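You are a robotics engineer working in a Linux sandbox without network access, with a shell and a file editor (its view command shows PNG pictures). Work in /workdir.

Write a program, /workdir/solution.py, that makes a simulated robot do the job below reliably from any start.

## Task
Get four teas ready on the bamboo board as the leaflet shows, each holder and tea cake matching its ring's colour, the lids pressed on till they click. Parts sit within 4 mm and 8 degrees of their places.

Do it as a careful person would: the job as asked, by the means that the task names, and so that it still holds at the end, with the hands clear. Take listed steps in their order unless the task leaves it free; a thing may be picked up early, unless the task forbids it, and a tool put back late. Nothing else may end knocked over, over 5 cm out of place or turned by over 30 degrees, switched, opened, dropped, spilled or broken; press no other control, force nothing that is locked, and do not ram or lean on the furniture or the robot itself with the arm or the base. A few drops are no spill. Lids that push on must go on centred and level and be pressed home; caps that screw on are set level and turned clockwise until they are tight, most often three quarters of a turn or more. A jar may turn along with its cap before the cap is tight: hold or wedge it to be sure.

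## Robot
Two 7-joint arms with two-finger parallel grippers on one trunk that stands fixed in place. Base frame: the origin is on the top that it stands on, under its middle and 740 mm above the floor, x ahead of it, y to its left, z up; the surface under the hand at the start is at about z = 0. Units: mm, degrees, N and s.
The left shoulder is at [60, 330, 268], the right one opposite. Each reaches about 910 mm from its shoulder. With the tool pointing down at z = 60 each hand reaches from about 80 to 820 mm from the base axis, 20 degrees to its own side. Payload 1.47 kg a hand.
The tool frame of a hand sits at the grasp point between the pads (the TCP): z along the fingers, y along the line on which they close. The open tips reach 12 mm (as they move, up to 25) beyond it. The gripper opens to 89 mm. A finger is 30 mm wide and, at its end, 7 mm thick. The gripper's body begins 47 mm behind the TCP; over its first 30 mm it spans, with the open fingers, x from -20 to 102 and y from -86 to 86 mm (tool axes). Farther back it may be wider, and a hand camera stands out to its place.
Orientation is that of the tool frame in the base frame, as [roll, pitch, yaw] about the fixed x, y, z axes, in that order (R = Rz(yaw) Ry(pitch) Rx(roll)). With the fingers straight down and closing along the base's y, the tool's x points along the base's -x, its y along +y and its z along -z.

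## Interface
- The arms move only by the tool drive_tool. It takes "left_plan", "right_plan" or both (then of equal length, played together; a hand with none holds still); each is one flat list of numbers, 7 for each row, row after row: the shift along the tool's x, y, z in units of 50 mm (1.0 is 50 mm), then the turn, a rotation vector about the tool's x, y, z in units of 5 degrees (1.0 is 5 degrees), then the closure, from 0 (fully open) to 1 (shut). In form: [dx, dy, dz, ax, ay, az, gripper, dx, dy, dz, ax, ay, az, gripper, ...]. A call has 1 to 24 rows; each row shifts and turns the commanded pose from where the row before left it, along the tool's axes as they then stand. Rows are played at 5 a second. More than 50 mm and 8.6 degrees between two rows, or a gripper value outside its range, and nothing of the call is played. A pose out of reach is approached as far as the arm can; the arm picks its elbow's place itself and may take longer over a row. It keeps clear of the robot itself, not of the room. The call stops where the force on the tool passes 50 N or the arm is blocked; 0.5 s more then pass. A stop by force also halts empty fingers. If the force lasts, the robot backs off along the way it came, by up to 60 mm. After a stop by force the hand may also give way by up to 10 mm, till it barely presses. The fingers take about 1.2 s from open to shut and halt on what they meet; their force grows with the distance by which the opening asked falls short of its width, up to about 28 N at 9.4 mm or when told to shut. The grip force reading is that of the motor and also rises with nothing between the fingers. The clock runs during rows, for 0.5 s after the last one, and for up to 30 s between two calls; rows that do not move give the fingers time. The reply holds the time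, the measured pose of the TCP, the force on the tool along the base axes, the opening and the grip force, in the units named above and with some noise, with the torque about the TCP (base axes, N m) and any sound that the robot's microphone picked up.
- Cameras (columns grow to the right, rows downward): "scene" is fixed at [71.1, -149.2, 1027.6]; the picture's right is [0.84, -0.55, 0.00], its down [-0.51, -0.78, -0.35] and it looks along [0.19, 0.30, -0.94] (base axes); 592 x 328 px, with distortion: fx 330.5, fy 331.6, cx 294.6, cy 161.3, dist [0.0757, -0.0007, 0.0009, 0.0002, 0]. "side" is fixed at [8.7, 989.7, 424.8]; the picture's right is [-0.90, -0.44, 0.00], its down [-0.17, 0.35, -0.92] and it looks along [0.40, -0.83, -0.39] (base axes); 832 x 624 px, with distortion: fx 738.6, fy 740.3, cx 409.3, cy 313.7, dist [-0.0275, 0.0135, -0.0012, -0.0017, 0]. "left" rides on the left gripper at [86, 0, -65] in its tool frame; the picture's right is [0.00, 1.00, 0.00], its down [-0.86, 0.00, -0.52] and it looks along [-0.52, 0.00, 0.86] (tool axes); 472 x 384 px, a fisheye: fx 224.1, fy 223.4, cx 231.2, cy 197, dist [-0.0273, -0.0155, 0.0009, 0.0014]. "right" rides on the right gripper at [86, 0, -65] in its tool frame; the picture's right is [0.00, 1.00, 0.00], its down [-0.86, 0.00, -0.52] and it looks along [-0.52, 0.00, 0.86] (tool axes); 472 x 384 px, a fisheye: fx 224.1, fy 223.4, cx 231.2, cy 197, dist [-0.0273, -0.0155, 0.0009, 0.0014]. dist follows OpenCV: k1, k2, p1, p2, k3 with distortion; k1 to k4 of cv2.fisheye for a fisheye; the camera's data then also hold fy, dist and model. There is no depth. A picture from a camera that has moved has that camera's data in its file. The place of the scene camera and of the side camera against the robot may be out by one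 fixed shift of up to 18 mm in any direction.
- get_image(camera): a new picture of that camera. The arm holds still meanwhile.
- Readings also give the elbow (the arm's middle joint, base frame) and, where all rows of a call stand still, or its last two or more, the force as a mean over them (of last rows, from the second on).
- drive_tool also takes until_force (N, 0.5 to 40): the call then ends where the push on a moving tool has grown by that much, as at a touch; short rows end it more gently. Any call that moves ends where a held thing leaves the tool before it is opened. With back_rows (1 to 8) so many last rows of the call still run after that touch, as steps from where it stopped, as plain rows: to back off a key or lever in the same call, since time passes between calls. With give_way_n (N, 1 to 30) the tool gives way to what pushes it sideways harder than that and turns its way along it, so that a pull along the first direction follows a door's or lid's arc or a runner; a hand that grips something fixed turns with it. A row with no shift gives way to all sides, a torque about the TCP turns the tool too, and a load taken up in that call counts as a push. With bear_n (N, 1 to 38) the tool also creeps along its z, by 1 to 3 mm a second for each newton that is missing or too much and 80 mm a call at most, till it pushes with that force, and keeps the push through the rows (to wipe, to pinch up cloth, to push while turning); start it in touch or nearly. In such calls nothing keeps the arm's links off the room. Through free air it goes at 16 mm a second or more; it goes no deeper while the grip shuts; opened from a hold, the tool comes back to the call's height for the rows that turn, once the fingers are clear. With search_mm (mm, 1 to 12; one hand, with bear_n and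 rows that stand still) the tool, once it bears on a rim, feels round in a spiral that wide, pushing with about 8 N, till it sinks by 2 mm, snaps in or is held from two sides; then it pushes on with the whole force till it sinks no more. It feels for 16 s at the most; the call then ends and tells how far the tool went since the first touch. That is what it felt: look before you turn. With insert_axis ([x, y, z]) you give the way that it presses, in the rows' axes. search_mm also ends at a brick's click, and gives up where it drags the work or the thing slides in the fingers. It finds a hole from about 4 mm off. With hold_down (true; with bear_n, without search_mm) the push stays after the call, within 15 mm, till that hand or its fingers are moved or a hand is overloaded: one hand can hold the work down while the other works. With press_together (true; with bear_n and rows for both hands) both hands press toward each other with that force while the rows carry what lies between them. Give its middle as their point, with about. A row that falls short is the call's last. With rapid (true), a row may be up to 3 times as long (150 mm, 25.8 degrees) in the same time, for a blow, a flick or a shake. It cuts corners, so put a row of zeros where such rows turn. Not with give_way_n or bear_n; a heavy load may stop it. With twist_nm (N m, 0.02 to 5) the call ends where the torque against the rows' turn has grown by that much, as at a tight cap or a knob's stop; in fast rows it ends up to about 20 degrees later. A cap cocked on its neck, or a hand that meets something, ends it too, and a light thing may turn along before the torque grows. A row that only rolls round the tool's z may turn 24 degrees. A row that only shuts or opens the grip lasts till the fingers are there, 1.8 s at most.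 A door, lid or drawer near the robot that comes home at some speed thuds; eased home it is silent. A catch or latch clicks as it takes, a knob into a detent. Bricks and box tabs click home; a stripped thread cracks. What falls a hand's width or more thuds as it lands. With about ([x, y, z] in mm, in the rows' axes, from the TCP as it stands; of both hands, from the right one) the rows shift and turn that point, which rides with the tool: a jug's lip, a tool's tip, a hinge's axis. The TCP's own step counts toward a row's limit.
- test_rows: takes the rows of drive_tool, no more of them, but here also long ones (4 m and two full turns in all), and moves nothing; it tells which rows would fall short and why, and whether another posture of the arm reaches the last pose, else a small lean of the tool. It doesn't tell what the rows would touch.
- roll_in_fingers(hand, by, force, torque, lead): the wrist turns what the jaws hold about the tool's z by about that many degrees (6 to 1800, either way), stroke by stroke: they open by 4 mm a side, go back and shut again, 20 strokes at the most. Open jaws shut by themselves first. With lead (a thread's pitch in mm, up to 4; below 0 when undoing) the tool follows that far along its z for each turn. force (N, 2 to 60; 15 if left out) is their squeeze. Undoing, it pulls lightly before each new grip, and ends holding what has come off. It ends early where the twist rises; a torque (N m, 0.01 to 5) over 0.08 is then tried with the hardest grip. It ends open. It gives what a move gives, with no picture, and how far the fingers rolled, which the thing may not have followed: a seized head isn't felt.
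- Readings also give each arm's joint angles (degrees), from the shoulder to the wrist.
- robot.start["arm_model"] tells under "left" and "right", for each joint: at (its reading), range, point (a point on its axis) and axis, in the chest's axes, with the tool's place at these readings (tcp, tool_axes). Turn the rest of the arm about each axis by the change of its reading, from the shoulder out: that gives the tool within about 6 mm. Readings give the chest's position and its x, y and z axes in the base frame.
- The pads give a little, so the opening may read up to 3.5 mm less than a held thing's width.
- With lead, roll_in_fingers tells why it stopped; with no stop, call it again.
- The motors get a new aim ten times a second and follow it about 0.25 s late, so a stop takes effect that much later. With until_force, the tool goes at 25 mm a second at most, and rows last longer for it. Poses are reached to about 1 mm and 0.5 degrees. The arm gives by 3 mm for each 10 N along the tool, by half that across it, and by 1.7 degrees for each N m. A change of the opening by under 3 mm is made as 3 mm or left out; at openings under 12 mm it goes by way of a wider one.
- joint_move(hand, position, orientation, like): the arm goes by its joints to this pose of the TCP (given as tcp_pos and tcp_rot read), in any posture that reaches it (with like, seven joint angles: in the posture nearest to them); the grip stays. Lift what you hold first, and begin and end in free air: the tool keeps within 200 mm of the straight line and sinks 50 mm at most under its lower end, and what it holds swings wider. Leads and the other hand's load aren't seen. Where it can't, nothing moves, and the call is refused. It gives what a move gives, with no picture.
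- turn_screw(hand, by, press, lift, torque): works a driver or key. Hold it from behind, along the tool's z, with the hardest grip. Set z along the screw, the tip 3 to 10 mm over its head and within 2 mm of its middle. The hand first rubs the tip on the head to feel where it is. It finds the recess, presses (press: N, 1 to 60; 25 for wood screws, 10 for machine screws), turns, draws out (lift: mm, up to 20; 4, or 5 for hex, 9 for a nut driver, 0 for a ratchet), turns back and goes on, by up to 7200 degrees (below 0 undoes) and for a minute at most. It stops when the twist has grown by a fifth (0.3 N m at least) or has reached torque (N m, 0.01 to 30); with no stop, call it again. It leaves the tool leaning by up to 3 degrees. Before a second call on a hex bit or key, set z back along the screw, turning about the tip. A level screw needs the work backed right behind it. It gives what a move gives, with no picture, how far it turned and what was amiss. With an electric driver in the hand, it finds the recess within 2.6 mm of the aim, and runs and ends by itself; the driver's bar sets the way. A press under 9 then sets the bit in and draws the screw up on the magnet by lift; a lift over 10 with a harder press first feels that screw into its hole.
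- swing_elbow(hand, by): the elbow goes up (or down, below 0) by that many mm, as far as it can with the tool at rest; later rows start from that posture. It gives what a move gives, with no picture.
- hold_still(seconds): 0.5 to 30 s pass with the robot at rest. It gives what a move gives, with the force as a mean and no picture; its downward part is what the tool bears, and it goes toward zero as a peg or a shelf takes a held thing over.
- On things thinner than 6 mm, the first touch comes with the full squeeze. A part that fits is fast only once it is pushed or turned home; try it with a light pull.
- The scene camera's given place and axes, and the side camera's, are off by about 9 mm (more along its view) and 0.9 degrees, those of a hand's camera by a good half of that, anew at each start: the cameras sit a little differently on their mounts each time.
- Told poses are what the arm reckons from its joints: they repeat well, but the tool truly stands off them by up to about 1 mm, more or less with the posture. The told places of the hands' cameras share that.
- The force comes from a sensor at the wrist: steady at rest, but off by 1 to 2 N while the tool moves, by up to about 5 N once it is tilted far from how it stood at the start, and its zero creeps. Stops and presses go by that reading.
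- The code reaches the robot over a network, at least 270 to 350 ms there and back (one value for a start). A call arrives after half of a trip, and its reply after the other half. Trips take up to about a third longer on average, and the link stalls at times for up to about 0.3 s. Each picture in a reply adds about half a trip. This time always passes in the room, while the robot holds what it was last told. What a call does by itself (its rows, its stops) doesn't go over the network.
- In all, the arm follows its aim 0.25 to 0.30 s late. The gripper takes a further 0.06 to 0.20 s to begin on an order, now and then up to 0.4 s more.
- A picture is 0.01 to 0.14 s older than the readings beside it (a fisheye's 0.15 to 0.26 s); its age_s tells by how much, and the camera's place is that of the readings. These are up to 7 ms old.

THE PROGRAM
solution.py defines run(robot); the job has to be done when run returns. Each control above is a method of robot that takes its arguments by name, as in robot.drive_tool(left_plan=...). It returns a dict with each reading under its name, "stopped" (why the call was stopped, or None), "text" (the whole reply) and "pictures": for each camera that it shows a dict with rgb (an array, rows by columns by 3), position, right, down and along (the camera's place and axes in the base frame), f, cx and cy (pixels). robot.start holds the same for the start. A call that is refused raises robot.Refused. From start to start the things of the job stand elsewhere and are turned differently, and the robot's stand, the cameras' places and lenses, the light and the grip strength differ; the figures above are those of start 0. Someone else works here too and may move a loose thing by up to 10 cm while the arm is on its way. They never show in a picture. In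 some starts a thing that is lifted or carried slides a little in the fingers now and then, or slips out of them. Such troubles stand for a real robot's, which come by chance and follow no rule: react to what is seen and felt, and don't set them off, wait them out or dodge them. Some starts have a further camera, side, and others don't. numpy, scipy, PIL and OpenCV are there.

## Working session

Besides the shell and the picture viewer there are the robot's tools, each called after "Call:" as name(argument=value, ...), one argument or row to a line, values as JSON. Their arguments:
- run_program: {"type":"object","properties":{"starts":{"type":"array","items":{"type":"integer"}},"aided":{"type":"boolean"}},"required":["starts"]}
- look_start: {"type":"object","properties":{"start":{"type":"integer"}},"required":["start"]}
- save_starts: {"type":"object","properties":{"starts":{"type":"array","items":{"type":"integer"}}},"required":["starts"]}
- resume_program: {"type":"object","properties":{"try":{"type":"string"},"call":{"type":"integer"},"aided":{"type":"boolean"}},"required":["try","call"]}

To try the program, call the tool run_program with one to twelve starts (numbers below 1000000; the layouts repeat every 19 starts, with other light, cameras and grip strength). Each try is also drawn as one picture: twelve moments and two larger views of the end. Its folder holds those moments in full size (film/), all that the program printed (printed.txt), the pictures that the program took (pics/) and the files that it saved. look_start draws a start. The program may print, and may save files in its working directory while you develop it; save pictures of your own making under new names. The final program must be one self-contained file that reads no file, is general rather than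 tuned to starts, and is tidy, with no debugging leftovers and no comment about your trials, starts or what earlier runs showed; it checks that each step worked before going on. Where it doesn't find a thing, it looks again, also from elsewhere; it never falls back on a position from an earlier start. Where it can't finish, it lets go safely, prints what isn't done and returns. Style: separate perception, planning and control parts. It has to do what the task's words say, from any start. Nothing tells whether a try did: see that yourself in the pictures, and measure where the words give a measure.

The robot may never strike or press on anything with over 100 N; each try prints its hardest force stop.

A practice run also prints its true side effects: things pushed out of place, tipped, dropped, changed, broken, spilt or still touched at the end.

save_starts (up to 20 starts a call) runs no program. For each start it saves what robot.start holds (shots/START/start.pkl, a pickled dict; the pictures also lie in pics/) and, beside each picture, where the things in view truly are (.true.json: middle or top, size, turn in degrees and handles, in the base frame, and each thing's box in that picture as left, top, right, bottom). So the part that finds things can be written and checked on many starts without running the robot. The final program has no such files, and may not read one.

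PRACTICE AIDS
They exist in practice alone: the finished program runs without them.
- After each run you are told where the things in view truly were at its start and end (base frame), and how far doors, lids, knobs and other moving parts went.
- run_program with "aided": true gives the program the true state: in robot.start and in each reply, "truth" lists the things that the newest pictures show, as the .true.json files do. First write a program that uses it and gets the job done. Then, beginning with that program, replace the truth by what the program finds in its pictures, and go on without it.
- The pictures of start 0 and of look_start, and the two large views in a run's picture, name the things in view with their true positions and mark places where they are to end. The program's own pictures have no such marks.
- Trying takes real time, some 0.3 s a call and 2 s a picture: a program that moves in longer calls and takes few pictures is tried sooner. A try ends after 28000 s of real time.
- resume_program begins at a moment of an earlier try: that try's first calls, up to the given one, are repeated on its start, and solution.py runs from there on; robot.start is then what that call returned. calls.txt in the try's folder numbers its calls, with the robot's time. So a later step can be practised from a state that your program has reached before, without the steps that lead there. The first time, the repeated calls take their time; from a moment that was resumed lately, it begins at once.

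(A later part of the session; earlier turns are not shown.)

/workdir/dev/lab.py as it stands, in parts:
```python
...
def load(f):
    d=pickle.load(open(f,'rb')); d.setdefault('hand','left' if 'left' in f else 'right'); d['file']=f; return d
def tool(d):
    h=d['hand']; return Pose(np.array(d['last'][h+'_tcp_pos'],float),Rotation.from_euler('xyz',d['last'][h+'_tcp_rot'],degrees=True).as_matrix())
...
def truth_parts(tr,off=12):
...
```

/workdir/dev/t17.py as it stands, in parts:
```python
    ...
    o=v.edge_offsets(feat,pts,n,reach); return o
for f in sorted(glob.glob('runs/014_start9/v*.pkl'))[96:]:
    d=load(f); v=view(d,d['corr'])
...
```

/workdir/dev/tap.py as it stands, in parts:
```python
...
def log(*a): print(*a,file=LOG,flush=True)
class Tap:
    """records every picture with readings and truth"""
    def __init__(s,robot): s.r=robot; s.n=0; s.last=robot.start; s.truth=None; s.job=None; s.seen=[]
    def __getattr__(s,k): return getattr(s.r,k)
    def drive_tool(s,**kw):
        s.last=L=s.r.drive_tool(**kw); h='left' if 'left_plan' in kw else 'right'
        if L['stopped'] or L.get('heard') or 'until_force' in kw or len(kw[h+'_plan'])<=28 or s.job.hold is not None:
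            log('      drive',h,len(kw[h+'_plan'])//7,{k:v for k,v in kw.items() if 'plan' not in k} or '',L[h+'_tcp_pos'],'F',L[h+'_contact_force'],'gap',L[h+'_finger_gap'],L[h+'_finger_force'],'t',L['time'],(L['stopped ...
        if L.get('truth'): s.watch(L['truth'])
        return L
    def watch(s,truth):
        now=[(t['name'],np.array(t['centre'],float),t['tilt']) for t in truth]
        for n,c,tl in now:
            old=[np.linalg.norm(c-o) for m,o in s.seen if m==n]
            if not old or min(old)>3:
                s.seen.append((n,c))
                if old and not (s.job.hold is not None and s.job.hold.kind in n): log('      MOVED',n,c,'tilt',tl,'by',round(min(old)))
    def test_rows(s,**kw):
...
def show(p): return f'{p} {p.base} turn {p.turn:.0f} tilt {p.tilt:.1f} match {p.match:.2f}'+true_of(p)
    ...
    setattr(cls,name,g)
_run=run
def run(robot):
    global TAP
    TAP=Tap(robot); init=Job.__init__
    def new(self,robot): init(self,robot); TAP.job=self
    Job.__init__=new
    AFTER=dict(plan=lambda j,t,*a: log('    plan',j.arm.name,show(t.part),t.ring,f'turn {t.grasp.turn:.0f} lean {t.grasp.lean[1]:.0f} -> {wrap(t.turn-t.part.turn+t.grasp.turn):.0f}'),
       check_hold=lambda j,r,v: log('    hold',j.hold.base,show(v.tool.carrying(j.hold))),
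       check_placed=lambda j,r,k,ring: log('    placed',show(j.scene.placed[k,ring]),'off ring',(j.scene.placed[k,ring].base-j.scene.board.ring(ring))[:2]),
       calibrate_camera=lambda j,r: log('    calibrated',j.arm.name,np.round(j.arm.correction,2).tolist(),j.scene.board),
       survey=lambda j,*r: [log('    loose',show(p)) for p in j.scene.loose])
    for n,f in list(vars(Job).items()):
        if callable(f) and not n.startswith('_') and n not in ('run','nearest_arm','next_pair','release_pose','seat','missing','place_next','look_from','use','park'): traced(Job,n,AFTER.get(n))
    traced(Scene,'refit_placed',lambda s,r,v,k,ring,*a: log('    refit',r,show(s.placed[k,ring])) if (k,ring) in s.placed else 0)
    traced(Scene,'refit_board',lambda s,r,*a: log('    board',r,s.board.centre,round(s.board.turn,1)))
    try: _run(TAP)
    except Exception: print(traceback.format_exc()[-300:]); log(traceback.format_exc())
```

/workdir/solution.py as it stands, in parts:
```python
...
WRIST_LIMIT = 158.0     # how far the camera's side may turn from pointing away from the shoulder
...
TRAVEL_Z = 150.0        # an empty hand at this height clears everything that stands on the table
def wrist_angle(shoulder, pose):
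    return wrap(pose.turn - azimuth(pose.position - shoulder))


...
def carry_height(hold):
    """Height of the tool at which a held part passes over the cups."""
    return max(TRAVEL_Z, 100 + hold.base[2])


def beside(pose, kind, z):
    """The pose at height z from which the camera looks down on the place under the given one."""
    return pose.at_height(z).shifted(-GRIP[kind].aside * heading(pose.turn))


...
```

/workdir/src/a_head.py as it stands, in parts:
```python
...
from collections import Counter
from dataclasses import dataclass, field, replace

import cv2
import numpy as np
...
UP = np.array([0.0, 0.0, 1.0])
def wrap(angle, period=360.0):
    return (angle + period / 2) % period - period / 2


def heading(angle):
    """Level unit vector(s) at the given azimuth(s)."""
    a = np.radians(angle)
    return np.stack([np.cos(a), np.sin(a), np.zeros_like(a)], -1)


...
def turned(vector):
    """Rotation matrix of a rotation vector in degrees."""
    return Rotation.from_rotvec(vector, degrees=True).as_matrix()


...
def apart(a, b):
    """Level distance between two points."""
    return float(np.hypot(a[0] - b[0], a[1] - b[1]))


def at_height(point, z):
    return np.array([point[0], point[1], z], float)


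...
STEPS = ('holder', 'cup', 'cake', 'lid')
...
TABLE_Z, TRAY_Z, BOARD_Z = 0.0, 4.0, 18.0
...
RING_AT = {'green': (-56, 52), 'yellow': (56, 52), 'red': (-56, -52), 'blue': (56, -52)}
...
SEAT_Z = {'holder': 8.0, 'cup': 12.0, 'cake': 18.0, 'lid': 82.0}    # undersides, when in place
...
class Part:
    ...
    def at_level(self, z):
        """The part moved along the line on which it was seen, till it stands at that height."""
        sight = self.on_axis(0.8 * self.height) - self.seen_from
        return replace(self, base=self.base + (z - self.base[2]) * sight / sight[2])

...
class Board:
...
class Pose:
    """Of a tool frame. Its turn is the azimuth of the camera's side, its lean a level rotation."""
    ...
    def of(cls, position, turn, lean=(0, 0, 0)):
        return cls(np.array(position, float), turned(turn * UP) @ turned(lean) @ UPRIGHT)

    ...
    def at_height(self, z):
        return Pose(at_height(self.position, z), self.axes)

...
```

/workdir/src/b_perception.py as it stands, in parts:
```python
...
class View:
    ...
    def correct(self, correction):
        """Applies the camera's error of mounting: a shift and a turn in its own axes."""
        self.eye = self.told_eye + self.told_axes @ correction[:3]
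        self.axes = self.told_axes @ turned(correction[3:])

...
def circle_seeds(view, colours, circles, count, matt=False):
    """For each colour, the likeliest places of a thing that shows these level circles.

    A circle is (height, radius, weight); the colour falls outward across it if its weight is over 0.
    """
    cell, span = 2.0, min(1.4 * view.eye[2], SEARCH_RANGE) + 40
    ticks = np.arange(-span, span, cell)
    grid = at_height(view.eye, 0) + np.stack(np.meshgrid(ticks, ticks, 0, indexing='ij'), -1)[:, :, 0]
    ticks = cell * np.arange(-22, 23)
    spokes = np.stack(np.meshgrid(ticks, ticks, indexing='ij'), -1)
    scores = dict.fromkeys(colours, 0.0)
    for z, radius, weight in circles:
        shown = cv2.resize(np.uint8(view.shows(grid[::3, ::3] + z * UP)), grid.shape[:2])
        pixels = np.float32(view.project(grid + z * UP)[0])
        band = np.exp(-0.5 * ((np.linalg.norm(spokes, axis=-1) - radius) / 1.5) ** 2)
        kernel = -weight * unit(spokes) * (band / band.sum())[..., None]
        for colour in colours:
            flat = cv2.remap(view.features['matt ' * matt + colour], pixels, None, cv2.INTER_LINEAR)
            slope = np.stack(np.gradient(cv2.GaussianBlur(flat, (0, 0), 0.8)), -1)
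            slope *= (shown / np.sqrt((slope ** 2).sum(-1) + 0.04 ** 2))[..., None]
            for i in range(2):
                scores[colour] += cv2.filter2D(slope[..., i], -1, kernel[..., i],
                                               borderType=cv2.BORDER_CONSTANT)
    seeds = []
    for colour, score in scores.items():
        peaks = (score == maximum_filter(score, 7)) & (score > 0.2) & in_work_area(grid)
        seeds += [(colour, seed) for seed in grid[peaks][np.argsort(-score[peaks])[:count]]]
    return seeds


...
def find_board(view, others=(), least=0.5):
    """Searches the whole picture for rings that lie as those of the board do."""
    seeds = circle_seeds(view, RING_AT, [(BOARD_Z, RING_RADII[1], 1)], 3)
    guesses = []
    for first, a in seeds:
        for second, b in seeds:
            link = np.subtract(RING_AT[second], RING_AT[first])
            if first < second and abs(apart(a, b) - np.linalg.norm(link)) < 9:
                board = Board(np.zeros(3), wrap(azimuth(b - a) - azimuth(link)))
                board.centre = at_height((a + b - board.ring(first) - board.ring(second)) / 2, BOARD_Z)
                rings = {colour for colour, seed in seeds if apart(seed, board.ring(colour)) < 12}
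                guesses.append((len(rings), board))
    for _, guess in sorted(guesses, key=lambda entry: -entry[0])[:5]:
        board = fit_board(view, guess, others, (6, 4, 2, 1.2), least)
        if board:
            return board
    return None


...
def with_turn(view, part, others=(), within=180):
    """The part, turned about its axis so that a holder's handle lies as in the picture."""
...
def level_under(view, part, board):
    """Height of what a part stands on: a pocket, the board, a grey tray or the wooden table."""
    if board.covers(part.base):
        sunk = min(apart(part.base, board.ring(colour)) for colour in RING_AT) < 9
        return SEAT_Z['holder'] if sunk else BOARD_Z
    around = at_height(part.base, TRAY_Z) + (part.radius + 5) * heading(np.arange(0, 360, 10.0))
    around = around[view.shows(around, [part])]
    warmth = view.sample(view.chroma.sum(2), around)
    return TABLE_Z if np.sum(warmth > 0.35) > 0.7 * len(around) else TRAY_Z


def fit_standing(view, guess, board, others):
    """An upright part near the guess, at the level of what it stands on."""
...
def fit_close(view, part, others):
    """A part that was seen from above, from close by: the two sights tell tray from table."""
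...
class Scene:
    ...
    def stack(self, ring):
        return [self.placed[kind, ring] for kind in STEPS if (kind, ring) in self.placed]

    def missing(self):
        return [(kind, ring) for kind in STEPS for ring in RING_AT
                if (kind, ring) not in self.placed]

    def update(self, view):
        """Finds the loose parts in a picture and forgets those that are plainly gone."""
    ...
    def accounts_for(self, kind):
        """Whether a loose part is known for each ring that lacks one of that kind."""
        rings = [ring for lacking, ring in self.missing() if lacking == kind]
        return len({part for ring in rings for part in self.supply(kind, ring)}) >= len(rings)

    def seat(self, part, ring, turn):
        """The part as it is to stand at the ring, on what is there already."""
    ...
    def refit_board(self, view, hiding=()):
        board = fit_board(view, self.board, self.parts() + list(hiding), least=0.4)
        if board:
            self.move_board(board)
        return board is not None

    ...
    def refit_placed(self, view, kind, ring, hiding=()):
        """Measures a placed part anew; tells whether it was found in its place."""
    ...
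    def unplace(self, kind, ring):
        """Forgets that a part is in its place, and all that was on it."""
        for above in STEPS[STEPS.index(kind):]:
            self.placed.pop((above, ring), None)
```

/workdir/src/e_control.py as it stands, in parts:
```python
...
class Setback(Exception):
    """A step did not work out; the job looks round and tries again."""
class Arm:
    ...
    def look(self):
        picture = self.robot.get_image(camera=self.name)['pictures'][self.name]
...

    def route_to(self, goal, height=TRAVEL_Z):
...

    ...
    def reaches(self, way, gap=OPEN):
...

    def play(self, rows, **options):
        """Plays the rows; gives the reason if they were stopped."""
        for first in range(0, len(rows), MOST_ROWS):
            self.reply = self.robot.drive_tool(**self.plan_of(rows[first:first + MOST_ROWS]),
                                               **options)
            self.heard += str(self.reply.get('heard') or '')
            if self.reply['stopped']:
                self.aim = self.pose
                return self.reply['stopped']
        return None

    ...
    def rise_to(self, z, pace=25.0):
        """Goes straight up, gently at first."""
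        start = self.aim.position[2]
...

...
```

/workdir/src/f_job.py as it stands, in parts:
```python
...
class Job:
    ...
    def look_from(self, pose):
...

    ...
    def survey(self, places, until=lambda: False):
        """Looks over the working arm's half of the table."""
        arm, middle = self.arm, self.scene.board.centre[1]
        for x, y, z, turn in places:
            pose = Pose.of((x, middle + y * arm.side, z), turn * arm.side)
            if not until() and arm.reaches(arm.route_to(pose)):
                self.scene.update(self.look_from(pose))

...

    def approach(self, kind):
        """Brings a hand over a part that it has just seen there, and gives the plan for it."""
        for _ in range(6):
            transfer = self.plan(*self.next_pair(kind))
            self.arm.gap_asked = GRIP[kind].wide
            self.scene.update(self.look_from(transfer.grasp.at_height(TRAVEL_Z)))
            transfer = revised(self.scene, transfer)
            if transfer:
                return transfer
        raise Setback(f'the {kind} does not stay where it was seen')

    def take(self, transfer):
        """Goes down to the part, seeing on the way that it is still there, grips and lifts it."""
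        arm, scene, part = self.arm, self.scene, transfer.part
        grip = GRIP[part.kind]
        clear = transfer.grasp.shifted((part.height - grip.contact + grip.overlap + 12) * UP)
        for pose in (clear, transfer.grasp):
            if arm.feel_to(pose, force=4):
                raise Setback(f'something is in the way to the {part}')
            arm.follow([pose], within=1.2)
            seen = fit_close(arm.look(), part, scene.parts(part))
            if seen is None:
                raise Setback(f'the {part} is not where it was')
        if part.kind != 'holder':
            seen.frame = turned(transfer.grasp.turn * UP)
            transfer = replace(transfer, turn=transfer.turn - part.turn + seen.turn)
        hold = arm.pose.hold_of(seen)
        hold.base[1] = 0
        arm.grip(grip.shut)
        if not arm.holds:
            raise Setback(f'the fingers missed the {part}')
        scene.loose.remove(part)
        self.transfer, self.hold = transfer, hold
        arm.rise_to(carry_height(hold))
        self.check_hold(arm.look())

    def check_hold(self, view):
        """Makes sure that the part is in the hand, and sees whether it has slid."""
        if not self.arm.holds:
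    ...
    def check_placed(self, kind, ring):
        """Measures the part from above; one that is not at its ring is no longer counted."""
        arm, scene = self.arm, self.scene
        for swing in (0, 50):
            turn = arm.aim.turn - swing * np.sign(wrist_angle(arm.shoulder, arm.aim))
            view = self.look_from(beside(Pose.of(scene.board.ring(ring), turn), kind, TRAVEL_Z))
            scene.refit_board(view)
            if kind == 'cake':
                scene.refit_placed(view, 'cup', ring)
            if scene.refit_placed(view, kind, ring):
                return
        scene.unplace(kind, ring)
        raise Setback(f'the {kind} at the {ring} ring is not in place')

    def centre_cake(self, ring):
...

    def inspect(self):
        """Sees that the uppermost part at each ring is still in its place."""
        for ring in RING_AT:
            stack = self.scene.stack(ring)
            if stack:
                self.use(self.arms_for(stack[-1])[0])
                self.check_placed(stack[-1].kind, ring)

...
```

```bash
cd /workdir && python3 - <<'EOF'
def edit(f,*pairs):
    s=open(f).read()
    for a,b in pairs:
        assert s.count(a)==1,(s.count(a),a)
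        s=s.replace(a,b)
    open(f,'w').write(s)
edit('src/b_perception.py',
("""    A circle is (height, radius, weight); the colour falls outward across it if its weight is over 0.
""","""    A circle is (height, radius, weight); with a weight over 0 the colour falls outward across it.
"""),
("""    grid = at_height(view.eye, 0) + np.stack(np.meshgrid(ticks, ticks, 0, indexing='ij'), -1)[:, :, 0]
""","""    grid = np.stack(np.meshgrid(ticks, ticks, 0, indexing='ij'), -1)[:, :, 0]
    grid += at_height(view.eye, 0)
"""),
("""                board.centre = at_height((a + b - board.ring(first) - board.ring(second)) / 2, BOARD_Z)
""","""                middle = (a + b - board.ring(first) - board.ring(second)) / 2
                board.centre = at_height(middle, BOARD_Z)
"""),
("""        return SEAT_Z['holder'] if sunk else BOARD_Z
""","""        return SEAT_Z[part.kind] if sunk else BOARD_Z
"""),
('''"""Height of what a part stands on: a pocket, the board, a grey tray or the wooden table."""''',
 '''"""Height of what a part stands on: its seat, the board, a grey tray or the wooden table."""'''))
edit('src/f_job.py',
("""        arm, scene = self.arm, self.scene
        for swing in (0, 50):
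            turn = arm.aim.turn - swing * np.sign(wrist_angle(arm.shoulder, arm.aim))
            view = self.look_from(beside(Pose.of(scene.board.ring(ring), turn), kind, TRAVEL_Z))
            scene.refit_board(view)
            if kind == 'cake':
                scene.refit_placed(view, 'cup', ring)
            if scene.refit_placed(view, kind, ring):
                return
        scene.unplace(kind, ring)
        raise Setback(f'the {kind} at the {ring} ring is not in place')
""","""        if not self.seen_in_place(kind, ring):
            self.scene.unplace(kind, ring)
            raise Setback(f'the {kind} at the {ring} ring is not in place')

    def seen_in_place(self, kind, ring):
        arm, scene = self.arm, self.scene
        poses = [beside(Pose.of(scene.board.ring(ring), arm.aim.turn + swing), kind, TRAVEL_Z)
                 for swing in (0, 60, -60, 120, -120)]
        for pose in islice(filter(arm.can_go, poses), 2):
            view = self.look_from(pose)
            scene.refit_board(view)
            if kind == 'cake':
                scene.refit_placed(view, 'cup', ring)
            if scene.refit_placed(view, kind, ring):
                return True
        return False
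"""),
("if not until() and arm.reaches(arm.route_to(pose)):","if not until() and arm.can_go(pose):"),
("""        if not arm.holds:
            self.hold = None
        arm.rise_to(carry_height(self.hold) if self.hold else TRAVEL_Z, pace=15)
        if scene.board is None:
            return
        view = arm.look()
        if self.hold is None:
            scene.update(view)
""","""        lost = None if arm.holds else self.hold
        if lost:
            self.hold = None
        arm.rise_to(carry_height(self.hold) if self.hold else TRAVEL_Z, pace=15)
        if scene.board is None:
            return
        if self.hold is None:
            scene.update(arm.look())
        if lost and not scene.accounts_for(lost.kind):
            self.look_in_seats(lost)
"""),
("""    def inspect(self):""","""    def look_in_seats(self, part):
        \"\"\"Sees whether a part that slipped out has fallen into a place for its kind.\"\"\"
        scene = self.scene
        for kind, ring in scene.missing():
            if kind == part.kind and part.colour in (ring, 'white'):
                scene.placed[kind, ring] = scene.seat(part, ring, self.transfer.turn)
                if not self.seen_in_place(kind, ring):
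                    scene.unplace(kind, ring)
                elif kind == 'lid':     # it has yet to be pressed on
                    scene.loose.append(scene.placed.pop((kind, ring)))
                else:
                    self.correct(kind, ring)

    def inspect(self):"""))
edit('src/a_head.py',("from dataclasses import dataclass, field, replace\n","from dataclasses import dataclass, field, replace\nfrom itertools import islice\n"))
edit('src/e_control.py',("""    def play(self, rows""","""    def can_go(self, goal):
        return (abs(wrist_angle(self.shoulder, goal)) <= WRIST_LIMIT
                and self.reaches(self.route_to(goal), self.gap_asked))

    def play(self, rows"""))
edit('dev/tap.py',
("'look_from','use','park'): traced","'look_from','use','park','hiding','arms_for','get_ready','work','search','report'): traced"),
("""        if L.get('truth'): s.watch(L['truth'])
""","""        if L.get('truth'): s.truth=L['truth']; s.watch(L['truth']); s.slide(L,h)
"""),
("""    def watch(s,truth):""","""    def slide(s,L,h):
        hold=s.job.hold
        if hold is None: s.rel=None; return
        P=Pose(np.array(L[h+'_tcp_pos'],float),Rotation.from_euler('xyz',L[h+'_tcp_rot'],degrees=True).as_matrix())
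        c=[t for t in L['truth'] if hold.kind in t['name'] and t['name'].startswith(hold.colour) and ('guest' in t['name'])==(hold.kind=='cup')]
        if not c: return
        t=min(c,key=lambda t:np.linalg.norm(np.array(t['centre'])-P.position)); rel=(np.array(t['centre'])-P.position)@P.axes
        if getattr(s,'rel',None) is None: s.rel=(rel,t['tilt'])
        if np.linalg.norm(rel-s.rel[0])>2.2 or abs(t['tilt']-s.rel[1])>2.5:
            log('      SLID',t['name'],rel-s.rel[0],'tilt',t['tilt'],'at',t['centre'],'t',L['time']); s.rel=(rel,t['tilt'])
    def watch(s,truth):"""),
("""        for n,c,tl in now:
""","""        for t in truth: s.latest[(t['name'],round(t['centre'][0]/40),round(t['centre'][1]/40))]=(s.last['time'],t)
        for n,c,tl in now:
"""),
("s.seen=[]","s.seen=[]; s.latest={}"),
("""                if old and not (s.job.hold""","""                if old and s.last['time']>20 and not (s.job.hold"""),
("""    try: _run(TAP)
""","""    close=fit_close
    def logged(view,part,others):
        r=close(view,part,others); log('    close',r and show(r)); return r
    globals()['fit_close']=logged
    try: _run(TAP); verdict()
"""),
("_run=run\n","""def verdict():
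    L=sorted(TAP.latest.values(),key=lambda e:-e[0]); b=next((t for _,t in L if 'board' in t['name']),None)
    if b is None: return
    B=Board(at_height(b['centre'],18),b['yaw']); out=[]
    for kind in STEPS:
        row=[]
        for ring in RING_AT:
            def pos(t): return np.array(t['centre'],float)-12*heading(t['yaw'])*(kind=='holder')
            t=next((t for _,t in L if kind in t['name'] and ('guest' in t['name'])==(kind=='cup') and t['name'].split()[0] in(ring,'white') and apart(pos(t),B.ring(ring))<25),None)
            row.append('--' if t is None else f"{apart(pos(t),B.ring(ring)):.1f}"+(f"/{wrap(t['yaw']-B.turn):.0f}" if kind=='holder' else '')+(f" z{t['foot_top_z'][0]}" if abs(t['foot_top_z'][0]-SEAT_Z[kind])>1 else '')+(f" tilt{t['tilt']}" if t['tilt']>2 else ''))
        out.append(kind+' '+' '.join(row))
    print('VERDICT',' | '.join(out)); log('VERDICT',' | '.join(out))
_run=run
"""))
EOF
python3 dev/build.py tap && python3 -m pyflakes solution.py 2>&1 | head; awk 'length>100{print FILENAME": "FNR}' src/*.py
cat > dev/t19.py <<'EOF'
from lab import *
# fit_close / fit_held offline on run 014
for r in ('014_start9','014_start0','014_start2'):
  hover=None
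  for f in sorted(glob.glob(f'runs/{r}/v*.pkl')):
    d=load(f)
    if 'approach' in f: hover=d
    if 'take' in f and not d['hold']:
        v=view(d,d['corr']); hv=view(hover,hover['corr']); T=truth_parts(d['truth']); B=pickle.loads(d['scene'])['board']; B=Board(**B)
        t=min(T,key=lambda q:apart(q.base,v.tool.position)); O=[q for q in T if q is not t]
        p=with_turn(hv,fit_standing(hv,replace(t,base=at_height(t.base,4)),B,O),O); c=fit_close(v,p,O)
        wrong=fit_close(v,p.at_level(4-p.base[2]),O)
        X=v.tool.axes*[1,1,0]
        print(f[5:22],t,'hover',(p.base-t.base)@turned(v.tool.turn*UP),'close',c and (c.base-t.base)@turned(v.tool.turn*UP),c and round(c.match,2),'from wrong level',wrong and wrong.base[2]-t.base[2])
EOF
python3 dev/t19.py
```

```text
python3.13: No module named pyflakes
014_start9/v014_l green holder hover [0.08 0.17 0.  ] close [-1.37 -0.19  0.  ] 0.81 from wrong level 0.0
014_start9/v020_l blue holder hover [-0.76  0.34  0.  ] close [-1.5   0.64  0.  ] 0.87 from wrong level 0.0
014_start9/v026_r yellow holder hover [-0.   -0.77  0.  ] close [-0.29 -0.86  0.  ] 0.83 from wrong level 0.0
014_start9/v032_r red holder hover [0.52 0.65 0.  ] close [0.33 0.12 0.  ] 0.86 from wrong level 0.0
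014_start9/v038_r white cup hover [-1.09  0.68  0.  ] close [-1.27  0.93  0.  ] 0.71 from wrong level 0.0
014_start9/v045_r white cup hover [-1.06  0.82  0.  ] close [-1.58  0.64  0.  ] 0.72 from wrong level -4.0
014_start9/v051_l white cup hover [-0.48 -0.39  0.  ] close [-0.65 -0.29  0.  ] 0.76 from wrong level 0.0
014_start9/v057_l white cup hover [-0.22 -0.4   0.  ] close [-0.6  -0.39  0.  ] 0.75 from wrong level 0.0
014_start9/v063_l red cake hover [0.01 0.07 0.  ] close [-0.13 -0.19  0.  ] 1.0 from wrong level 0.0
014_start9/v070_l yellow cake hover [-0.04  0.6   0.  ] close [0.29 0.03 0.  ] 0.93 from wrong level 0.0
014_start9/v077_r blue cake hover [-0.37  0.83  0.  ] close [-0.49  0.78  0.  ] 0.95 from wrong level 0.0
014_start9/v087_r green cake hover [-0.35  0.6   0.  ] close [-0.46  0.56  0.  ] 0.97 from wrong level 0.0
014_start9/v097_l white lid hover [0.13 0.25 0.  ] close [0.64 0.06 0.  ] 0.91 from wrong level 0.0
014_start9/v102_l white lid hover [0.06 0.31 0.  ] close [ 0.33 -0.24  0.  ] 0.89 from wrong level 0.0
014_start9/v107_r white lid hover [-0.5   0.94  0.  ] close [-0.59  0.82  0.  ] 0.95 from wrong level 0.0
014_start9/v112_r blue cake hover [ 12.12 -11.74   0.  ] close None None from wrong level None
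014_start0/v014_l green holder hover [-1.31  0.02  0.  ] close [-2.35 -0.06  0.  ] 0.82 from wrong level 0.0
014_start0/v020_l blue holder hover [0.85 0.52 4.  ] close [-0.91 -0.04  0.  ] 0.73 from wrong level 0.0
014_start0/v026_l blue holder hover [ 1.36 -0.    4.  ] close [-0.94  0.03  0.  ] 0.71 from wrong level 0.0
014_start0/v032_l blue holder hover [1.01 0.89 4.  ] close [-1.02 -0.3   0.  ] 0.71 from wrong level 0.0
014_start0/v041_r yellow holder hover [-1.23 -0.46  0.  ] close [-1.77 -0.28  0.  ] 0.78 from wrong level 0.0
014_start0/v047_r red holder hover [1.08 0.29 0.  ] close [-0.69 -0.24  0.  ] 0.78 from wrong level 0.0
014_start2/v014_l blue holder hover [ 0.13 -0.02  0.  ] close [ 0.28 -0.37  0.  ] 0.77 from wrong level 0.0
014_start2/v031_l green holder hover [-0.42  0.4   0.  ] close [-0.89  0.03  0.  ] 0.78 from wrong level 0.0
014_start2/v037_r yellow holder hover [2.59 0.32 0.  ] close [ 1.09 -0.21  0.  ] 0.83 from wrong level 0.0
014_start2/v043_r red holder hover [-0.12 -0.1   0.  ] close [ 0.71 -0.81  0.  ] 0.91 from wrong level 0.0
014_start2/v049_r white cup hover [-0.84 -0.18  0.  ] close [-1.42 -0.1   0.  ] 0.81 from wrong level 0.0
014_start2/v055_r white cup hover [-0.5   0.04  0.  ] close [-1.38 -0.17  0.  ] 0.7 from wrong level 0.0
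014_start2/v063_l white cup hover [-0.39  0.37  0.  ] close [-0.01 -0.13  0.  ] 0.79 from wrong level 0.0
014_start2/v070_l white cup hover [0.1  0.03 0.  ] close [-0.36 -0.15  0.  ] 0.82 from wrong level -4.0
014_start2/v077_r white cup hover [-0.79  0.8   0.  ] close [-1.7   0.45  0.  ] 0.69 from wrong level 0.0
```

Call:
run_program(
  starts=[0,2,3,5,7,12,16,18],
  aided=true,
)

```text
start 0: the program ran to its end; ended at 1095 s after 589 calls; force stops 0; side effects: none; picture: runs/016_start0/film.png
truly, at the start (base frame, mm): bamboo cup board middle [259.0, 141.0, 9.0], turned -89.0 degrees; blue cup holder middle [143.0, 529.0, 21.0], turned 36.0 degrees; white guest cup middle [452.0, 515.0, 41.0], turned -130.0 degrees; blue tea cake middle [380.0, -160.0, 14.0], turned 0.0 degrees; green cup holder middle [187.0, 348.0, 25.0], turned -149.0 degrees; white guest cup middle [452.0, 365.0, 41.0], turned -50.0 degrees; green tea cake middle [300.0, -160.0, 14.0], turned 0.0 degrees; yellow cup holder middle [231.0, -80.0, 25.0], turned 75.0 degrees; white guest cup middle [452.0, -85.0, 41.0], turned -130.0 degrees; yellow tea cake middle [300.0, 440.0, 14.0], turned 0.0 degrees; red cup holder middle [231.0, -240.0, 25.0], turned -75.0 degrees; white guest cup middle [452.0, -235.0, 41.0], turned -50.0 degrees; red tea cake middle [380.0, 440.0, 14.0], turned 0.0 degrees; white cup lid middle [340.0, 528.0, 13.0], turned 0.0 degrees; white cup lid middle [340.0, 352.0, 13.0], turned 0.0 degrees; white cup lid middle [340.0, -72.0, 13.0], turned 0.0 degrees
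truly, at the end (base frame, mm): bamboo cup board middle [259.0, 141.0, 9.0], turned -89.0 degrees; blue cup holder middle [206.0, 71.0, 29.0], turned -91.0 degrees; white guest cup middle [206.0, 195.0, 49.0], turned -147.0 degrees; blue tea cake middle [204.0, 84.0, 28.0], turned 50.0 degrees; green cup holder middle [310.0, 187.0, 29.0], turned -87.0 degrees; white guest cup middle [310.0, 198.0, 49.0], turned -119.0 degrees; green tea cake middle [310.0, 198.0, 28.0], turned 19.0 degrees; yellow cup holder middle [310.0, 73.0, 29.0], turned -91.0 degrees; white guest cup middle [311.0, 86.0, 49.0], turned -105.0 degrees; yellow tea cake middle [310.0, 85.0, 28.0], turned -72.0 degrees; red cup holder middle [206.0, 183.0, 29.0], turned -89.0 degrees; white guest cup middle [205.0, 83.0, 49.0], turned -2.0 degrees; red tea cake middle [205.0, 194.0, 28.0], turned -142.0 degrees; white cup lid middle [206.0, 195.0, 91.0], turned -151.0 degrees; white cup lid middle [310.0, 198.0, 91.0], turned -120.0 degrees; white cup lid middle [311.0, 86.0, 91.0], turned 89.0 degrees
All four teas are ready.
VERDICT holder 1.3/2 2.0/-2 1.1/0 2.1/-2 | cup 0.1 1.0 1.1 3.2 | cake 0.1 2.2 2.3 4.0 | lid 0.1 1.0 1.1 --

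start 2: the program ran to its end; ended at 1139 s after 570 calls; force stops 0; side effects: tea cup green broken; picture: runs/016_start2/film.png
truly, at the start (base frame, mm): bamboo cup board middle [295.0, 40.0, 9.0], turned -90.0 degrees; blue cup holder middle [107.0, 144.0, 21.0], turned 136.0 degrees; white guest cup middle [452.0, 415.0, 41.0], turned -130.0 degrees; blue tea cake middle [380.0, -260.0, 14.0], turned 0.0 degrees; green cup holder middle [224.0, 365.0, 25.0], turned 97.0 degrees; white guest cup middle [452.0, 265.0, 41.0], turned -50.0 degrees; green tea cake middle [300.0, -260.0, 14.0], turned 0.0 degrees; yellow cup holder middle [231.0, -180.0, 25.0], turned 75.0 degrees; white guest cup middle [452.0, -185.0, 41.0], turned -130.0 degrees; yellow tea cake middle [300.0, 340.0, 14.0], turned 0.0 degrees; red cup holder middle [231.0, -340.0, 25.0], turned -75.0 degrees; white guest cup middle [452.0, -335.0, 41.0], turned -50.0 degrees; red tea cake middle [380.0, 340.0, 14.0], turned 0.0 degrees; white cup lid middle [340.0, 428.0, 13.0], turned 0.0 degrees; white cup lid middle [340.0, 252.0, 13.0], turned 0.0 degrees; white cup lid middle [340.0, -172.0, 13.0], turned 0.0 degrees
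truly, at the end (base frame, mm): bamboo cup board middle [295.0, 40.0, 9.0], turned -90.0 degrees; blue cup holder middle [243.0, -28.0, 29.0], turned -91.0 degrees; white guest cup middle [242.0, 99.0, 49.0], turned 176.0 degrees; blue tea cake middle [243.0, -15.0, 28.0], turned 52.0 degrees; green cup holder middle [348.0, 83.0, 29.0], turned -88.0 degrees; white guest cup middle [348.0, 93.0, 49.0], turned -54.0 degrees; green tea cake middle [347.0, 94.0, 28.0], turned 26.0 degrees; yellow cup holder middle [346.0, -28.0, 29.0], turned -91.0 degrees; white guest cup middle [348.0, -16.0, 49.0], turned -116.0 degrees; yellow tea cake middle [348.0, -16.0, 28.0], turned -50.0 degrees; red cup holder middle [243.0, 86.0, 29.0], turned -90.0 degrees; white guest cup middle [243.0, -15.0, 49.0], turned 15.0 degrees; red tea cake middle [241.0, 97.0, 28.0], turned -50.0 degrees; white cup lid middle [242.0, 99.0, 91.0], turned -70.0 degrees; white cup lid middle [348.0, 93.0, 91.0], turned -110.0 degrees; white cup lid middle [348.0, -16.0, 91.0], turned 100.0 degrees
Setback: the yellow holder is not where it was.
Setback: the yellow holder is not where it was.
Setback: the left arm stopped: stopped in row 2 (left hand): the held thing left the tool; the commanded pose is now the measured one.
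Setback: the left arm stopped: stopped in row 2 (left hand): the held thing left the tool; the commanded pose is now the measured one.
Not done: the cake at the green ring is too far from its place.
VERDICT holder 1.2/2 0.8/-1 2.0/0 0.2/-1 | cup 3.2 1.0 3.2 1.0 | cake 2.0 1.0 2.2 1.0 | lid 3.2 1.0 3.2 --

start 3: the program ran to its end; ended at 2291 s after 970 calls; force stops 0; side effects: none; picture: runs/016_start3/film.png
truly, at the start (base frame, mm): bamboo cup board middle [295.0, -10.0, 9.0], turned -90.0 degrees; blue cup holder middle [212.0, 363.0, 25.0], turned 119.0 degrees; white guest cup middle [452.0, 365.0, 41.0], turned -130.0 degrees; blue tea cake middle [380.0, -310.0, 14.0], turned 0.0 degrees; green cup holder middle [231.0, 210.0, 25.0], turned -75.0 degrees; white guest cup middle [452.0, 215.0, 41.0], turned -50.0 degrees; green tea cake middle [300.0, -310.0, 14.0], turned 0.0 degrees; yellow cup holder middle [231.0, -230.0, 25.0], turned 75.0 degrees; white guest cup middle [452.0, -235.0, 41.0], turned -130.0 degrees; yellow tea cake middle [300.0, 290.0, 14.0], turned 0.0 degrees; red cup holder middle [231.0, -390.0, 25.0], turned -75.0 degrees; white guest cup middle [452.0, -385.0, 41.0], turned -50.0 degrees; red tea cake middle [380.0, 290.0, 14.0], turned 0.0 degrees; white cup lid middle [340.0, 378.0, 13.0], turned 0.0 degrees; white cup lid middle [340.0, 202.0, 13.0], turned 0.0 degrees; white cup lid middle [340.0, -222.0, 13.0], turned 0.0 degrees
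truly, at the end (base frame, mm): bamboo cup board middle [295.0, -10.0, 9.0], turned -90.0 degrees; blue cup holder middle [243.0, -79.0, 29.0], turned -91.0 degrees; white guest cup middle [243.0, 47.0, 49.0], turned 166.0 degrees; blue tea cake middle [380.0, -310.0, 14.0], turned 0.0 degrees; green cup holder middle [347.0, 34.0, 29.0], turned -90.0 degrees; white guest cup middle [346.0, 47.0, 49.0], turned -55.0 degrees; green tea cake middle [300.0, -310.0, 14.0], turned 0.0 degrees; yellow cup holder middle [346.0, -77.0, 29.0], turned -91.0 degrees; white guest cup middle [326.0, -173.0, 40.0], turned 123.0 degrees; yellow tea cake middle [300.0, 290.0, 14.0], turned 0.0 degrees; red cup holder middle [242.0, 34.0, 29.0], turned -90.0 degrees; white guest cup middle [347.0, -65.0, 49.0], turned -5.0 degrees; red tea cake middle [380.0, 290.0, 14.0], turned 0.0 degrees; white cup lid middle [340.0, 378.0, 13.0], turned 0.0 degrees; white cup lid middle [340.0, 202.0, 13.0], turned 0.0 degrees; white cup lid middle [341.0, -222.0, 13.0], turned 0.0 degrees
Setback: the right arm stopped: stopped in row 11 (right hand): the held thing left the tool; the commanded pose is now the measured one.
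Setback: a cup is not to be seen.
Setback: a cup is not to be seen.
Setback: a cup is not to be seen.
Setback: a cup is not to be seen.
Setback: a cup is not to be seen.
Setback: a cup is not to be seen.
Setback: a cup is not to be seen.
Setback: a cup is not to be seen.
Setback: a cup is not to be seen.
Not done: the cup at the blue ring.
Not done: the cake at the green ring.
Not done: the cake at the yellow ring.
Not done: the cake at the red ring.
Not done: the cake at the blue ring.
Not done: the lid at the green ring.
Not done: the lid at the yellow ring.
Not done: the lid at the red ring.
Not done: the lid at the blue ring.
VERDICT holder 0.0/0 1.3/-1 1.0/0 1.0/-1 | cup 1.4 1.0 1.0 -- | cake -- -- -- -- | lid -- -- -- --

start 5: the program ran to its end; ended at 1445 s after 651 calls; force stops 0; side effects: tea cup yellow broken; tea cake red is still touched; tea cup blue is still touched; picture: runs/016_start5/film.png
truly, at the start (base frame, mm): bamboo cup board middle [292.0, 39.0, 9.0], turned -87.0 degrees; blue cup holder middle [231.0, 420.0, 25.0], turned 75.0 degrees; white guest cup middle [452.0, 415.0, 41.0], turned -130.0 degrees; blue tea cake middle [380.0, -260.0, 14.0], turned 0.0 degrees; green cup holder middle [36.0, 177.0, 21.0], turned -118.0 degrees; white guest cup middle [452.0, 265.0, 41.0], turned -50.0 degrees; green tea cake middle [300.0, -260.0, 14.0], turned 0.0 degrees; yellow cup holder middle [231.0, -180.0, 25.0], turned 75.0 degrees; white guest cup middle [452.0, -185.0, 41.0], turned -130.0 degrees; yellow tea cake middle [300.0, 340.0, 14.0], turned 0.0 degrees; red cup holder middle [231.0, -340.0, 25.0], turned -75.0 degrees; white guest cup middle [452.0, -335.0, 41.0], turned -50.0 degrees; red tea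 cake middle [380.0, 340.0, 14.0], turned 0.0 degrees; white cup lid middle [340.0, 428.0, 13.0], turned 0.0 degrees; white cup lid middle [340.0, 252.0, 13.0], turned 0.0 degrees; white cup lid middle [340.0, -172.0, 13.0], turned 0.0 degrees
truly, at the end (base frame, mm): bamboo cup board middle [292.0, 39.0, 9.0], turned -87.0 degrees; blue cup holder middle [245.0, -34.0, 29.0], turned -86.0 degrees; white guest cup middle [328.0, 560.0, 224.0], turned -45.0 degrees; blue tea cake middle [380.0, -260.0, 14.0], turned 0.0 degrees; green cup holder middle [349.0, 82.0, 34.0], turned -78.0 degrees; white guest cup middle [355.0, 91.0, 56.0], turned -40.0 degrees; green tea cake middle [300.0, -260.0, 14.0], turned 0.0 degrees; yellow cup holder middle [348.0, -26.0, 29.0], turned -88.0 degrees; white guest cup middle [348.0, -14.0, 49.0], turned -115.0 degrees; yellow tea cake middle [300.0, 340.0, 14.0], turned 0.0 degrees; red cup holder middle [237.0, 81.0, 29.0], turned -87.0 degrees; white guest cup middle [244.0, -21.0, 49.0], turned 15.0 degrees; red tea cake middle [329.0, 561.0, 246.0], turned 90.0 degrees; white cup lid middle [340.0, 428.0, 13.0], turned 0.0 degrees; white cup lid middle [340.0, 252.0, 13.0], turned 0.0 degrees; white cup lid middle [340.0, -172.0, 13.0], turned 0.0 degrees
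Setback: the left arm fell short.
Setback: the cake does not leave the fingers.
Setback: the place for the red cake is not where it was.
Setback: the place for the red cake is not where it was.
Setback: the cup at the green ring is not in place.
Setback: a cup is not to be seen.
Setback: a cup is not to be seen.
Setback: a cup is not to be seen.
Setback: a cup is not to be seen.
Setback: a cup is not to be seen.
Not done: the cup at the green ring.
Not done: the cake at the green ring.
Not done: the cake at the yellow ring.
Not done: the cake at the red ring.
Not done: the cake at the blue ring.
Not done: the lid at the green ring.
Not done: the lid at the yellow ring.
Not done: the lid at the red ring.
Not done: the lid at the blue ring.
VERDICT holder 6.8/9 z-3.0 tilt21 0.7/-1 1.1/0 2.7/1 | cup 15.5 z3.0 tilt28 1.2 23.6 z123.0 tilt3 1.7 | cake -- -- 24.5 z173.0 tilt3 -- | lid -- -- -- --

start 7: the program ran to its end; ended at 1062 s after 528 calls; force stops 0; side effects: none; picture: runs/016_start7/film.png
truly, at the start (base frame, mm): bamboo cup board middle [289.0, 46.0, 9.0], turned -93.0 degrees; blue cup holder middle [231.0, 420.0, 25.0], turned 75.0 degrees; white guest cup middle [452.0, 415.0, 41.0], turned -130.0 degrees; blue tea cake middle [380.0, -260.0, 14.0], turned 0.0 degrees; green cup holder middle [102.0, 207.0, 21.0], turned -7.0 degrees; white guest cup middle [452.0, 265.0, 41.0], turned -50.0 degrees; green tea cake middle [300.0, -260.0, 14.0], turned 0.0 degrees; yellow cup holder middle [231.0, -180.0, 25.0], turned 75.0 degrees; white guest cup middle [452.0, -185.0, 41.0], turned -130.0 degrees; yellow tea cake middle [300.0, 340.0, 14.0], turned 0.0 degrees; red cup holder middle [231.0, -340.0, 25.0], turned -75.0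 degrees; white guest cup middle [452.0, -335.0, 41.0], turned -50.0 degrees; red tea cake middle [380.0, 340.0, 14.0], turned 0.0 degrees; white cup lid middle [340.0, 428.0, 13.0], turned 0.0 degrees; white cup lid middle [340.0, 252.0, 13.0], turned 0.0 degrees; white cup lid middle [340.0, -172.0, 13.0], turned 0.0 degrees
truly, at the end (base frame, mm): bamboo cup board middle [289.0, 46.0, 9.0], turned -93.0 degrees; blue cup holder middle [234.0, -21.0, 29.0], turned -92.0 degrees; white guest cup middle [237.0, 104.0, 49.0], turned 176.0 degrees; blue tea cake middle [234.0, -7.0, 28.0], turned 54.0 degrees; green cup holder middle [341.0, 88.0, 29.0], turned -94.0 degrees; white guest cup middle [340.0, 100.0, 49.0], turned -55.0 degrees; green tea cake middle [340.0, 100.0, 28.0], turned 30.0 degrees; yellow cup holder middle [336.0, -26.0, 29.0], turned -94.0 degrees; white guest cup middle [338.0, -12.0, 49.0], turned -115.0 degrees; yellow tea cake middle [338.0, -12.0, 28.0], turned -50.0 degrees; red cup holder middle [238.0, 93.0, 29.0], turned -93.0 degrees; white guest cup middle [234.0, -7.0, 49.0], turned 15.0 degrees; red tea cake middle [236.0, 105.0, 28.0], turned -49.0 degrees; white cup lid middle [237.0, 104.0, 91.0], turned -70.0 degrees; white cup lid middle [340.0, 100.0, 91.0], turned -110.0 degrees; white cup lid middle [338.0, -12.0, 91.0], turned 100.0 degrees
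All four teas are ready.
VERDICT holder 2.2/-1 1.8/-1 1.4/0 1.8/1 | cup 3.9 0.6 3.1 0.2 | cake 3.9 0.6 4.0 0.2 | lid 3.9 0.6 3.1 --

start 12: the program ran to its end; ended at 1110 s after 555 calls; force stops 0; side effects: none; picture: runs/016_start12/film.png
truly, at the start (base frame, mm): bamboo cup board middle [295.0, 40.0, 9.0], turned -90.0 degrees; blue cup holder middle [198.0, 380.0, 25.0], turned 78.0 degrees; white guest cup middle [443.0, 425.0, 41.0], turned -129.0 degrees; blue tea cake middle [378.0, -251.0, 14.0], turned 1.0 degrees; green cup holder middle [77.0, 131.0, 21.0], turned -83.0 degrees; white guest cup middle [445.0, 275.0, 41.0], turned -49.0 degrees; green tea cake middle [298.0, -252.0, 14.0], turned 1.0 degrees; yellow cup holder middle [229.0, -173.0, 25.0], turned 76.0 degrees; white guest cup middle [450.0, -175.0, 41.0], turned -129.0 degrees; yellow tea cake middle [292.0, 348.0, 14.0], turned 1.0 degrees; red cup holder middle [230.0, -332.0, 25.0], turned -74.0 degrees; white guest cup middle [451.0, -325.0, 41.0], turned -49.0 degrees; red tea cake middle [372.0, 349.0, 14.0], turned 1.0 degrees; white cup lid middle [331.0, 437.0, 13.0], turned 1.0 degrees; white cup lid middle [333.0, 261.0, 13.0], turned 1.0 degrees; white cup lid middle [338.0, -163.0, 13.0], turned 1.0 degrees
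truly, at the end (base frame, mm): bamboo cup board middle [295.0, 40.0, 9.0], turned -90.0 degrees; blue cup holder middle [243.0, -28.0, 29.0], turned -87.0 degrees; white guest cup middle [241.0, 99.0, 49.0], turned 176.0 degrees; blue tea cake middle [242.0, -14.0, 28.0], turned 53.0 degrees; green cup holder middle [346.0, 84.0, 29.0], turned -91.0 degrees; white guest cup middle [346.0, 97.0, 49.0], turned -56.0 degrees; green tea cake middle [346.0, 97.0, 28.0], turned 35.0 degrees; yellow cup holder middle [345.0, -27.0, 29.0], turned -91.0 degrees; white guest cup middle [344.0, -15.0, 49.0], turned -114.0 degrees; yellow tea cake middle [343.0, -15.0, 28.0], turned -51.0 degrees; red cup holder middle [242.0, 86.0, 29.0], turned -92.0 degrees; white guest cup middle [243.0, -14.0, 49.0], turned 16.0 degrees; red tea cake middle [241.0, 98.0, 28.0], turned -51.0 degrees; white cup lid middle [241.0, 99.0, 91.0], turned -69.0 degrees; white cup lid middle [346.0, 97.0, 91.0], turned -120.0 degrees; white cup lid middle [344.0, -15.0, 91.0], turned 102.0 degrees
All four teas are ready.
VERDICT holder 0.8/-1 2.0/-1 2.1/-2 0.6/3 | cup 1.4 3.2 3.6 2.0 | cake 1.4 4.1 2.8 2.2 | lid 1.4 3.2 3.6 --

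start 16: the program ran to its end; ended at 1054 s after 537 calls; force stops 0; side effects: none; picture: runs/016_start16/film.png
truly, at the start (base frame, mm): bamboo cup board middle [265.0, 35.0, 9.0], turned -89.0 degrees; blue cup holder middle [203.0, 364.0, 25.0], turned 10.0 degrees; white guest cup middle [435.0, 413.0, 41.0], turned -129.0 degrees; blue tea cake middle [375.0, -263.0, 14.0], turned 1.0 degrees; green cup holder middle [195.0, 246.0, 25.0], turned 148.0 degrees; white guest cup middle [438.0, 263.0, 41.0], turned -49.0 degrees; green tea cake middle [295.0, -264.0, 14.0], turned 1.0 degrees; yellow cup holder middle [225.0, -186.0, 25.0], turned 76.0 degrees; white guest cup middle [446.0, -187.0, 41.0], turned -129.0 degrees; yellow tea cake middle [285.0, 336.0, 14.0], turned 1.0 degrees; red cup holder middle [227.0, -345.0, 25.0], turned -74.0 degrees; white guest cup middle [448.0, -337.0, 41.0], turned -49.0 degrees; red tea cake middle [365.0, 337.0, 14.0], turned 1.0 degrees; white cup lid middle [323.0, 424.0, 13.0], turned 1.0 degrees; white cup lid middle [326.0, 248.0, 13.0], turned 1.0 degrees; white cup lid middle [333.0, -176.0, 13.0], turned 1.0 degrees
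truly, at the end (base frame, mm): bamboo cup board middle [265.0, 35.0, 9.0], turned -89.0 degrees; blue cup holder middle [213.0, -35.0, 29.0], turned -90.0 degrees; white guest cup middle [211.0, 92.0, 49.0], turned 165.0 degrees; blue tea cake middle [213.0, -24.0, 28.0], turned 53.0 degrees; green cup holder middle [316.0, 79.0, 29.0], turned -92.0 degrees; white guest cup middle [317.0, 92.0, 49.0], turned -85.0 degrees; green tea cake middle [318.0, 90.0, 28.0], turned 31.0 degrees; yellow cup holder middle [317.0, -34.0, 29.0], turned -91.0 degrees; white guest cup middle [318.0, -21.0, 49.0], turned -115.0 degrees; yellow tea cake middle [318.0, -21.0, 28.0], turned -53.0 degrees; red cup holder middle [212.0, 79.0, 29.0], turned -90.0 degrees; white guest cup middle [214.0, -23.0, 49.0], turned 15.0 degrees; red tea cake middle [210.0, 93.0, 28.0], turned -63.0 degrees; white cup lid middle [211.0, 92.0, 91.0], turned -69.0 degrees; white cup lid middle [317.0, 92.0, 91.0], turned -109.0 degrees; white cup lid middle [318.0, -21.0, 91.0], turned 101.0 degrees
All four teas are ready.
VERDICT holder 1.0/-3 2.1/-2 0.9/-1 1.5/-1 | cup 1.0 0.9 2.2 1.1 | cake 2.7 0.9 3.6 2.3 | lid 1.0 0.9 2.2 --

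start 18: the program ran to its end; ended at 1020 s after 535 calls; force stops 0; side effects: none; picture: runs/016_start18/film.png
truly, at the start (base frame, mm): bamboo cup board middle [291.0, 140.0, 9.0], turned -92.0 degrees; blue cup holder middle [226.0, 553.0, 25.0], turned 145.0 degrees; white guest cup middle [452.0, 515.0, 41.0], turned -130.0 degrees; blue tea cake middle [380.0, -160.0, 14.0], turned 0.0 degrees; green cup holder middle [191.0, 374.0, 25.0], turned -138.0 degrees; white guest cup middle [452.0, 365.0, 41.0], turned -50.0 degrees; green tea cake middle [300.0, -160.0, 14.0], turned 0.0 degrees; yellow cup holder middle [231.0, -80.0, 25.0], turned 75.0 degrees; white guest cup middle [452.0, -85.0, 41.0], turned -130.0 degrees; yellow tea cake middle [300.0, 440.0, 14.0], turned 0.0 degrees; red cup holder middle [231.0, -240.0, 25.0], turned -75.0 degrees; white guest cup middle [452.0, -235.0, 41.0], turned -50.0 degrees; red tea cake middle [380.0, 440.0, 14.0], turned 0.0 degrees; white cup lid middle [340.0, 528.0, 13.0], turned 0.0 degrees; white cup lid middle [340.0, 352.0, 13.0], turned 0.0 degrees; white cup lid middle [340.0, -72.0, 13.0], turned 0.0 degrees
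truly, at the end (base frame, mm): bamboo cup board middle [291.0, 140.0, 9.0], turned -92.0 degrees; blue cup holder middle [237.0, 73.0, 29.0], turned -91.0 degrees; white guest cup middle [239.0, 201.0, 49.0], turned 155.0 degrees; blue tea cake middle [235.0, 85.0, 28.0], turned 45.0 degrees; green cup holder middle [344.0, 183.0, 29.0], turned -90.0 degrees; white guest cup middle [343.0, 196.0, 49.0], turned -121.0 degrees; green tea cake middle [343.0, 196.0, 28.0], turned 19.0 degrees; yellow cup holder middle [341.0, 71.0, 29.0], turned -92.0 degrees; white guest cup middle [344.0, 83.0, 49.0], turned -104.0 degrees; yellow tea cake middle [343.0, 82.0, 28.0], turned -69.0 degrees; red cup holder middle [240.0, 188.0, 29.0], turned -91.0 degrees; white guest cup middle [236.0, 85.0, 49.0], turned 8.0 degrees; red tea cake middle [239.0, 201.0, 28.0], turned -118.0 degrees; white cup lid middle [239.0, 201.0, 91.0], turned -131.0 degrees; white cup lid middle [343.0, 196.0, 91.0], turned -120.0 degrees; white cup lid middle [344.0, 83.0, 91.0], turned 84.0 degrees
All four teas are ready.
VERDICT holder 1.3/2 0.9/0 2.3/1 0.9/1 | cup 2.7 3.1 3.8 1.4 | cake 2.7 2.0 3.8 2.2 | lid 2.7 3.1 3.8 --
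```

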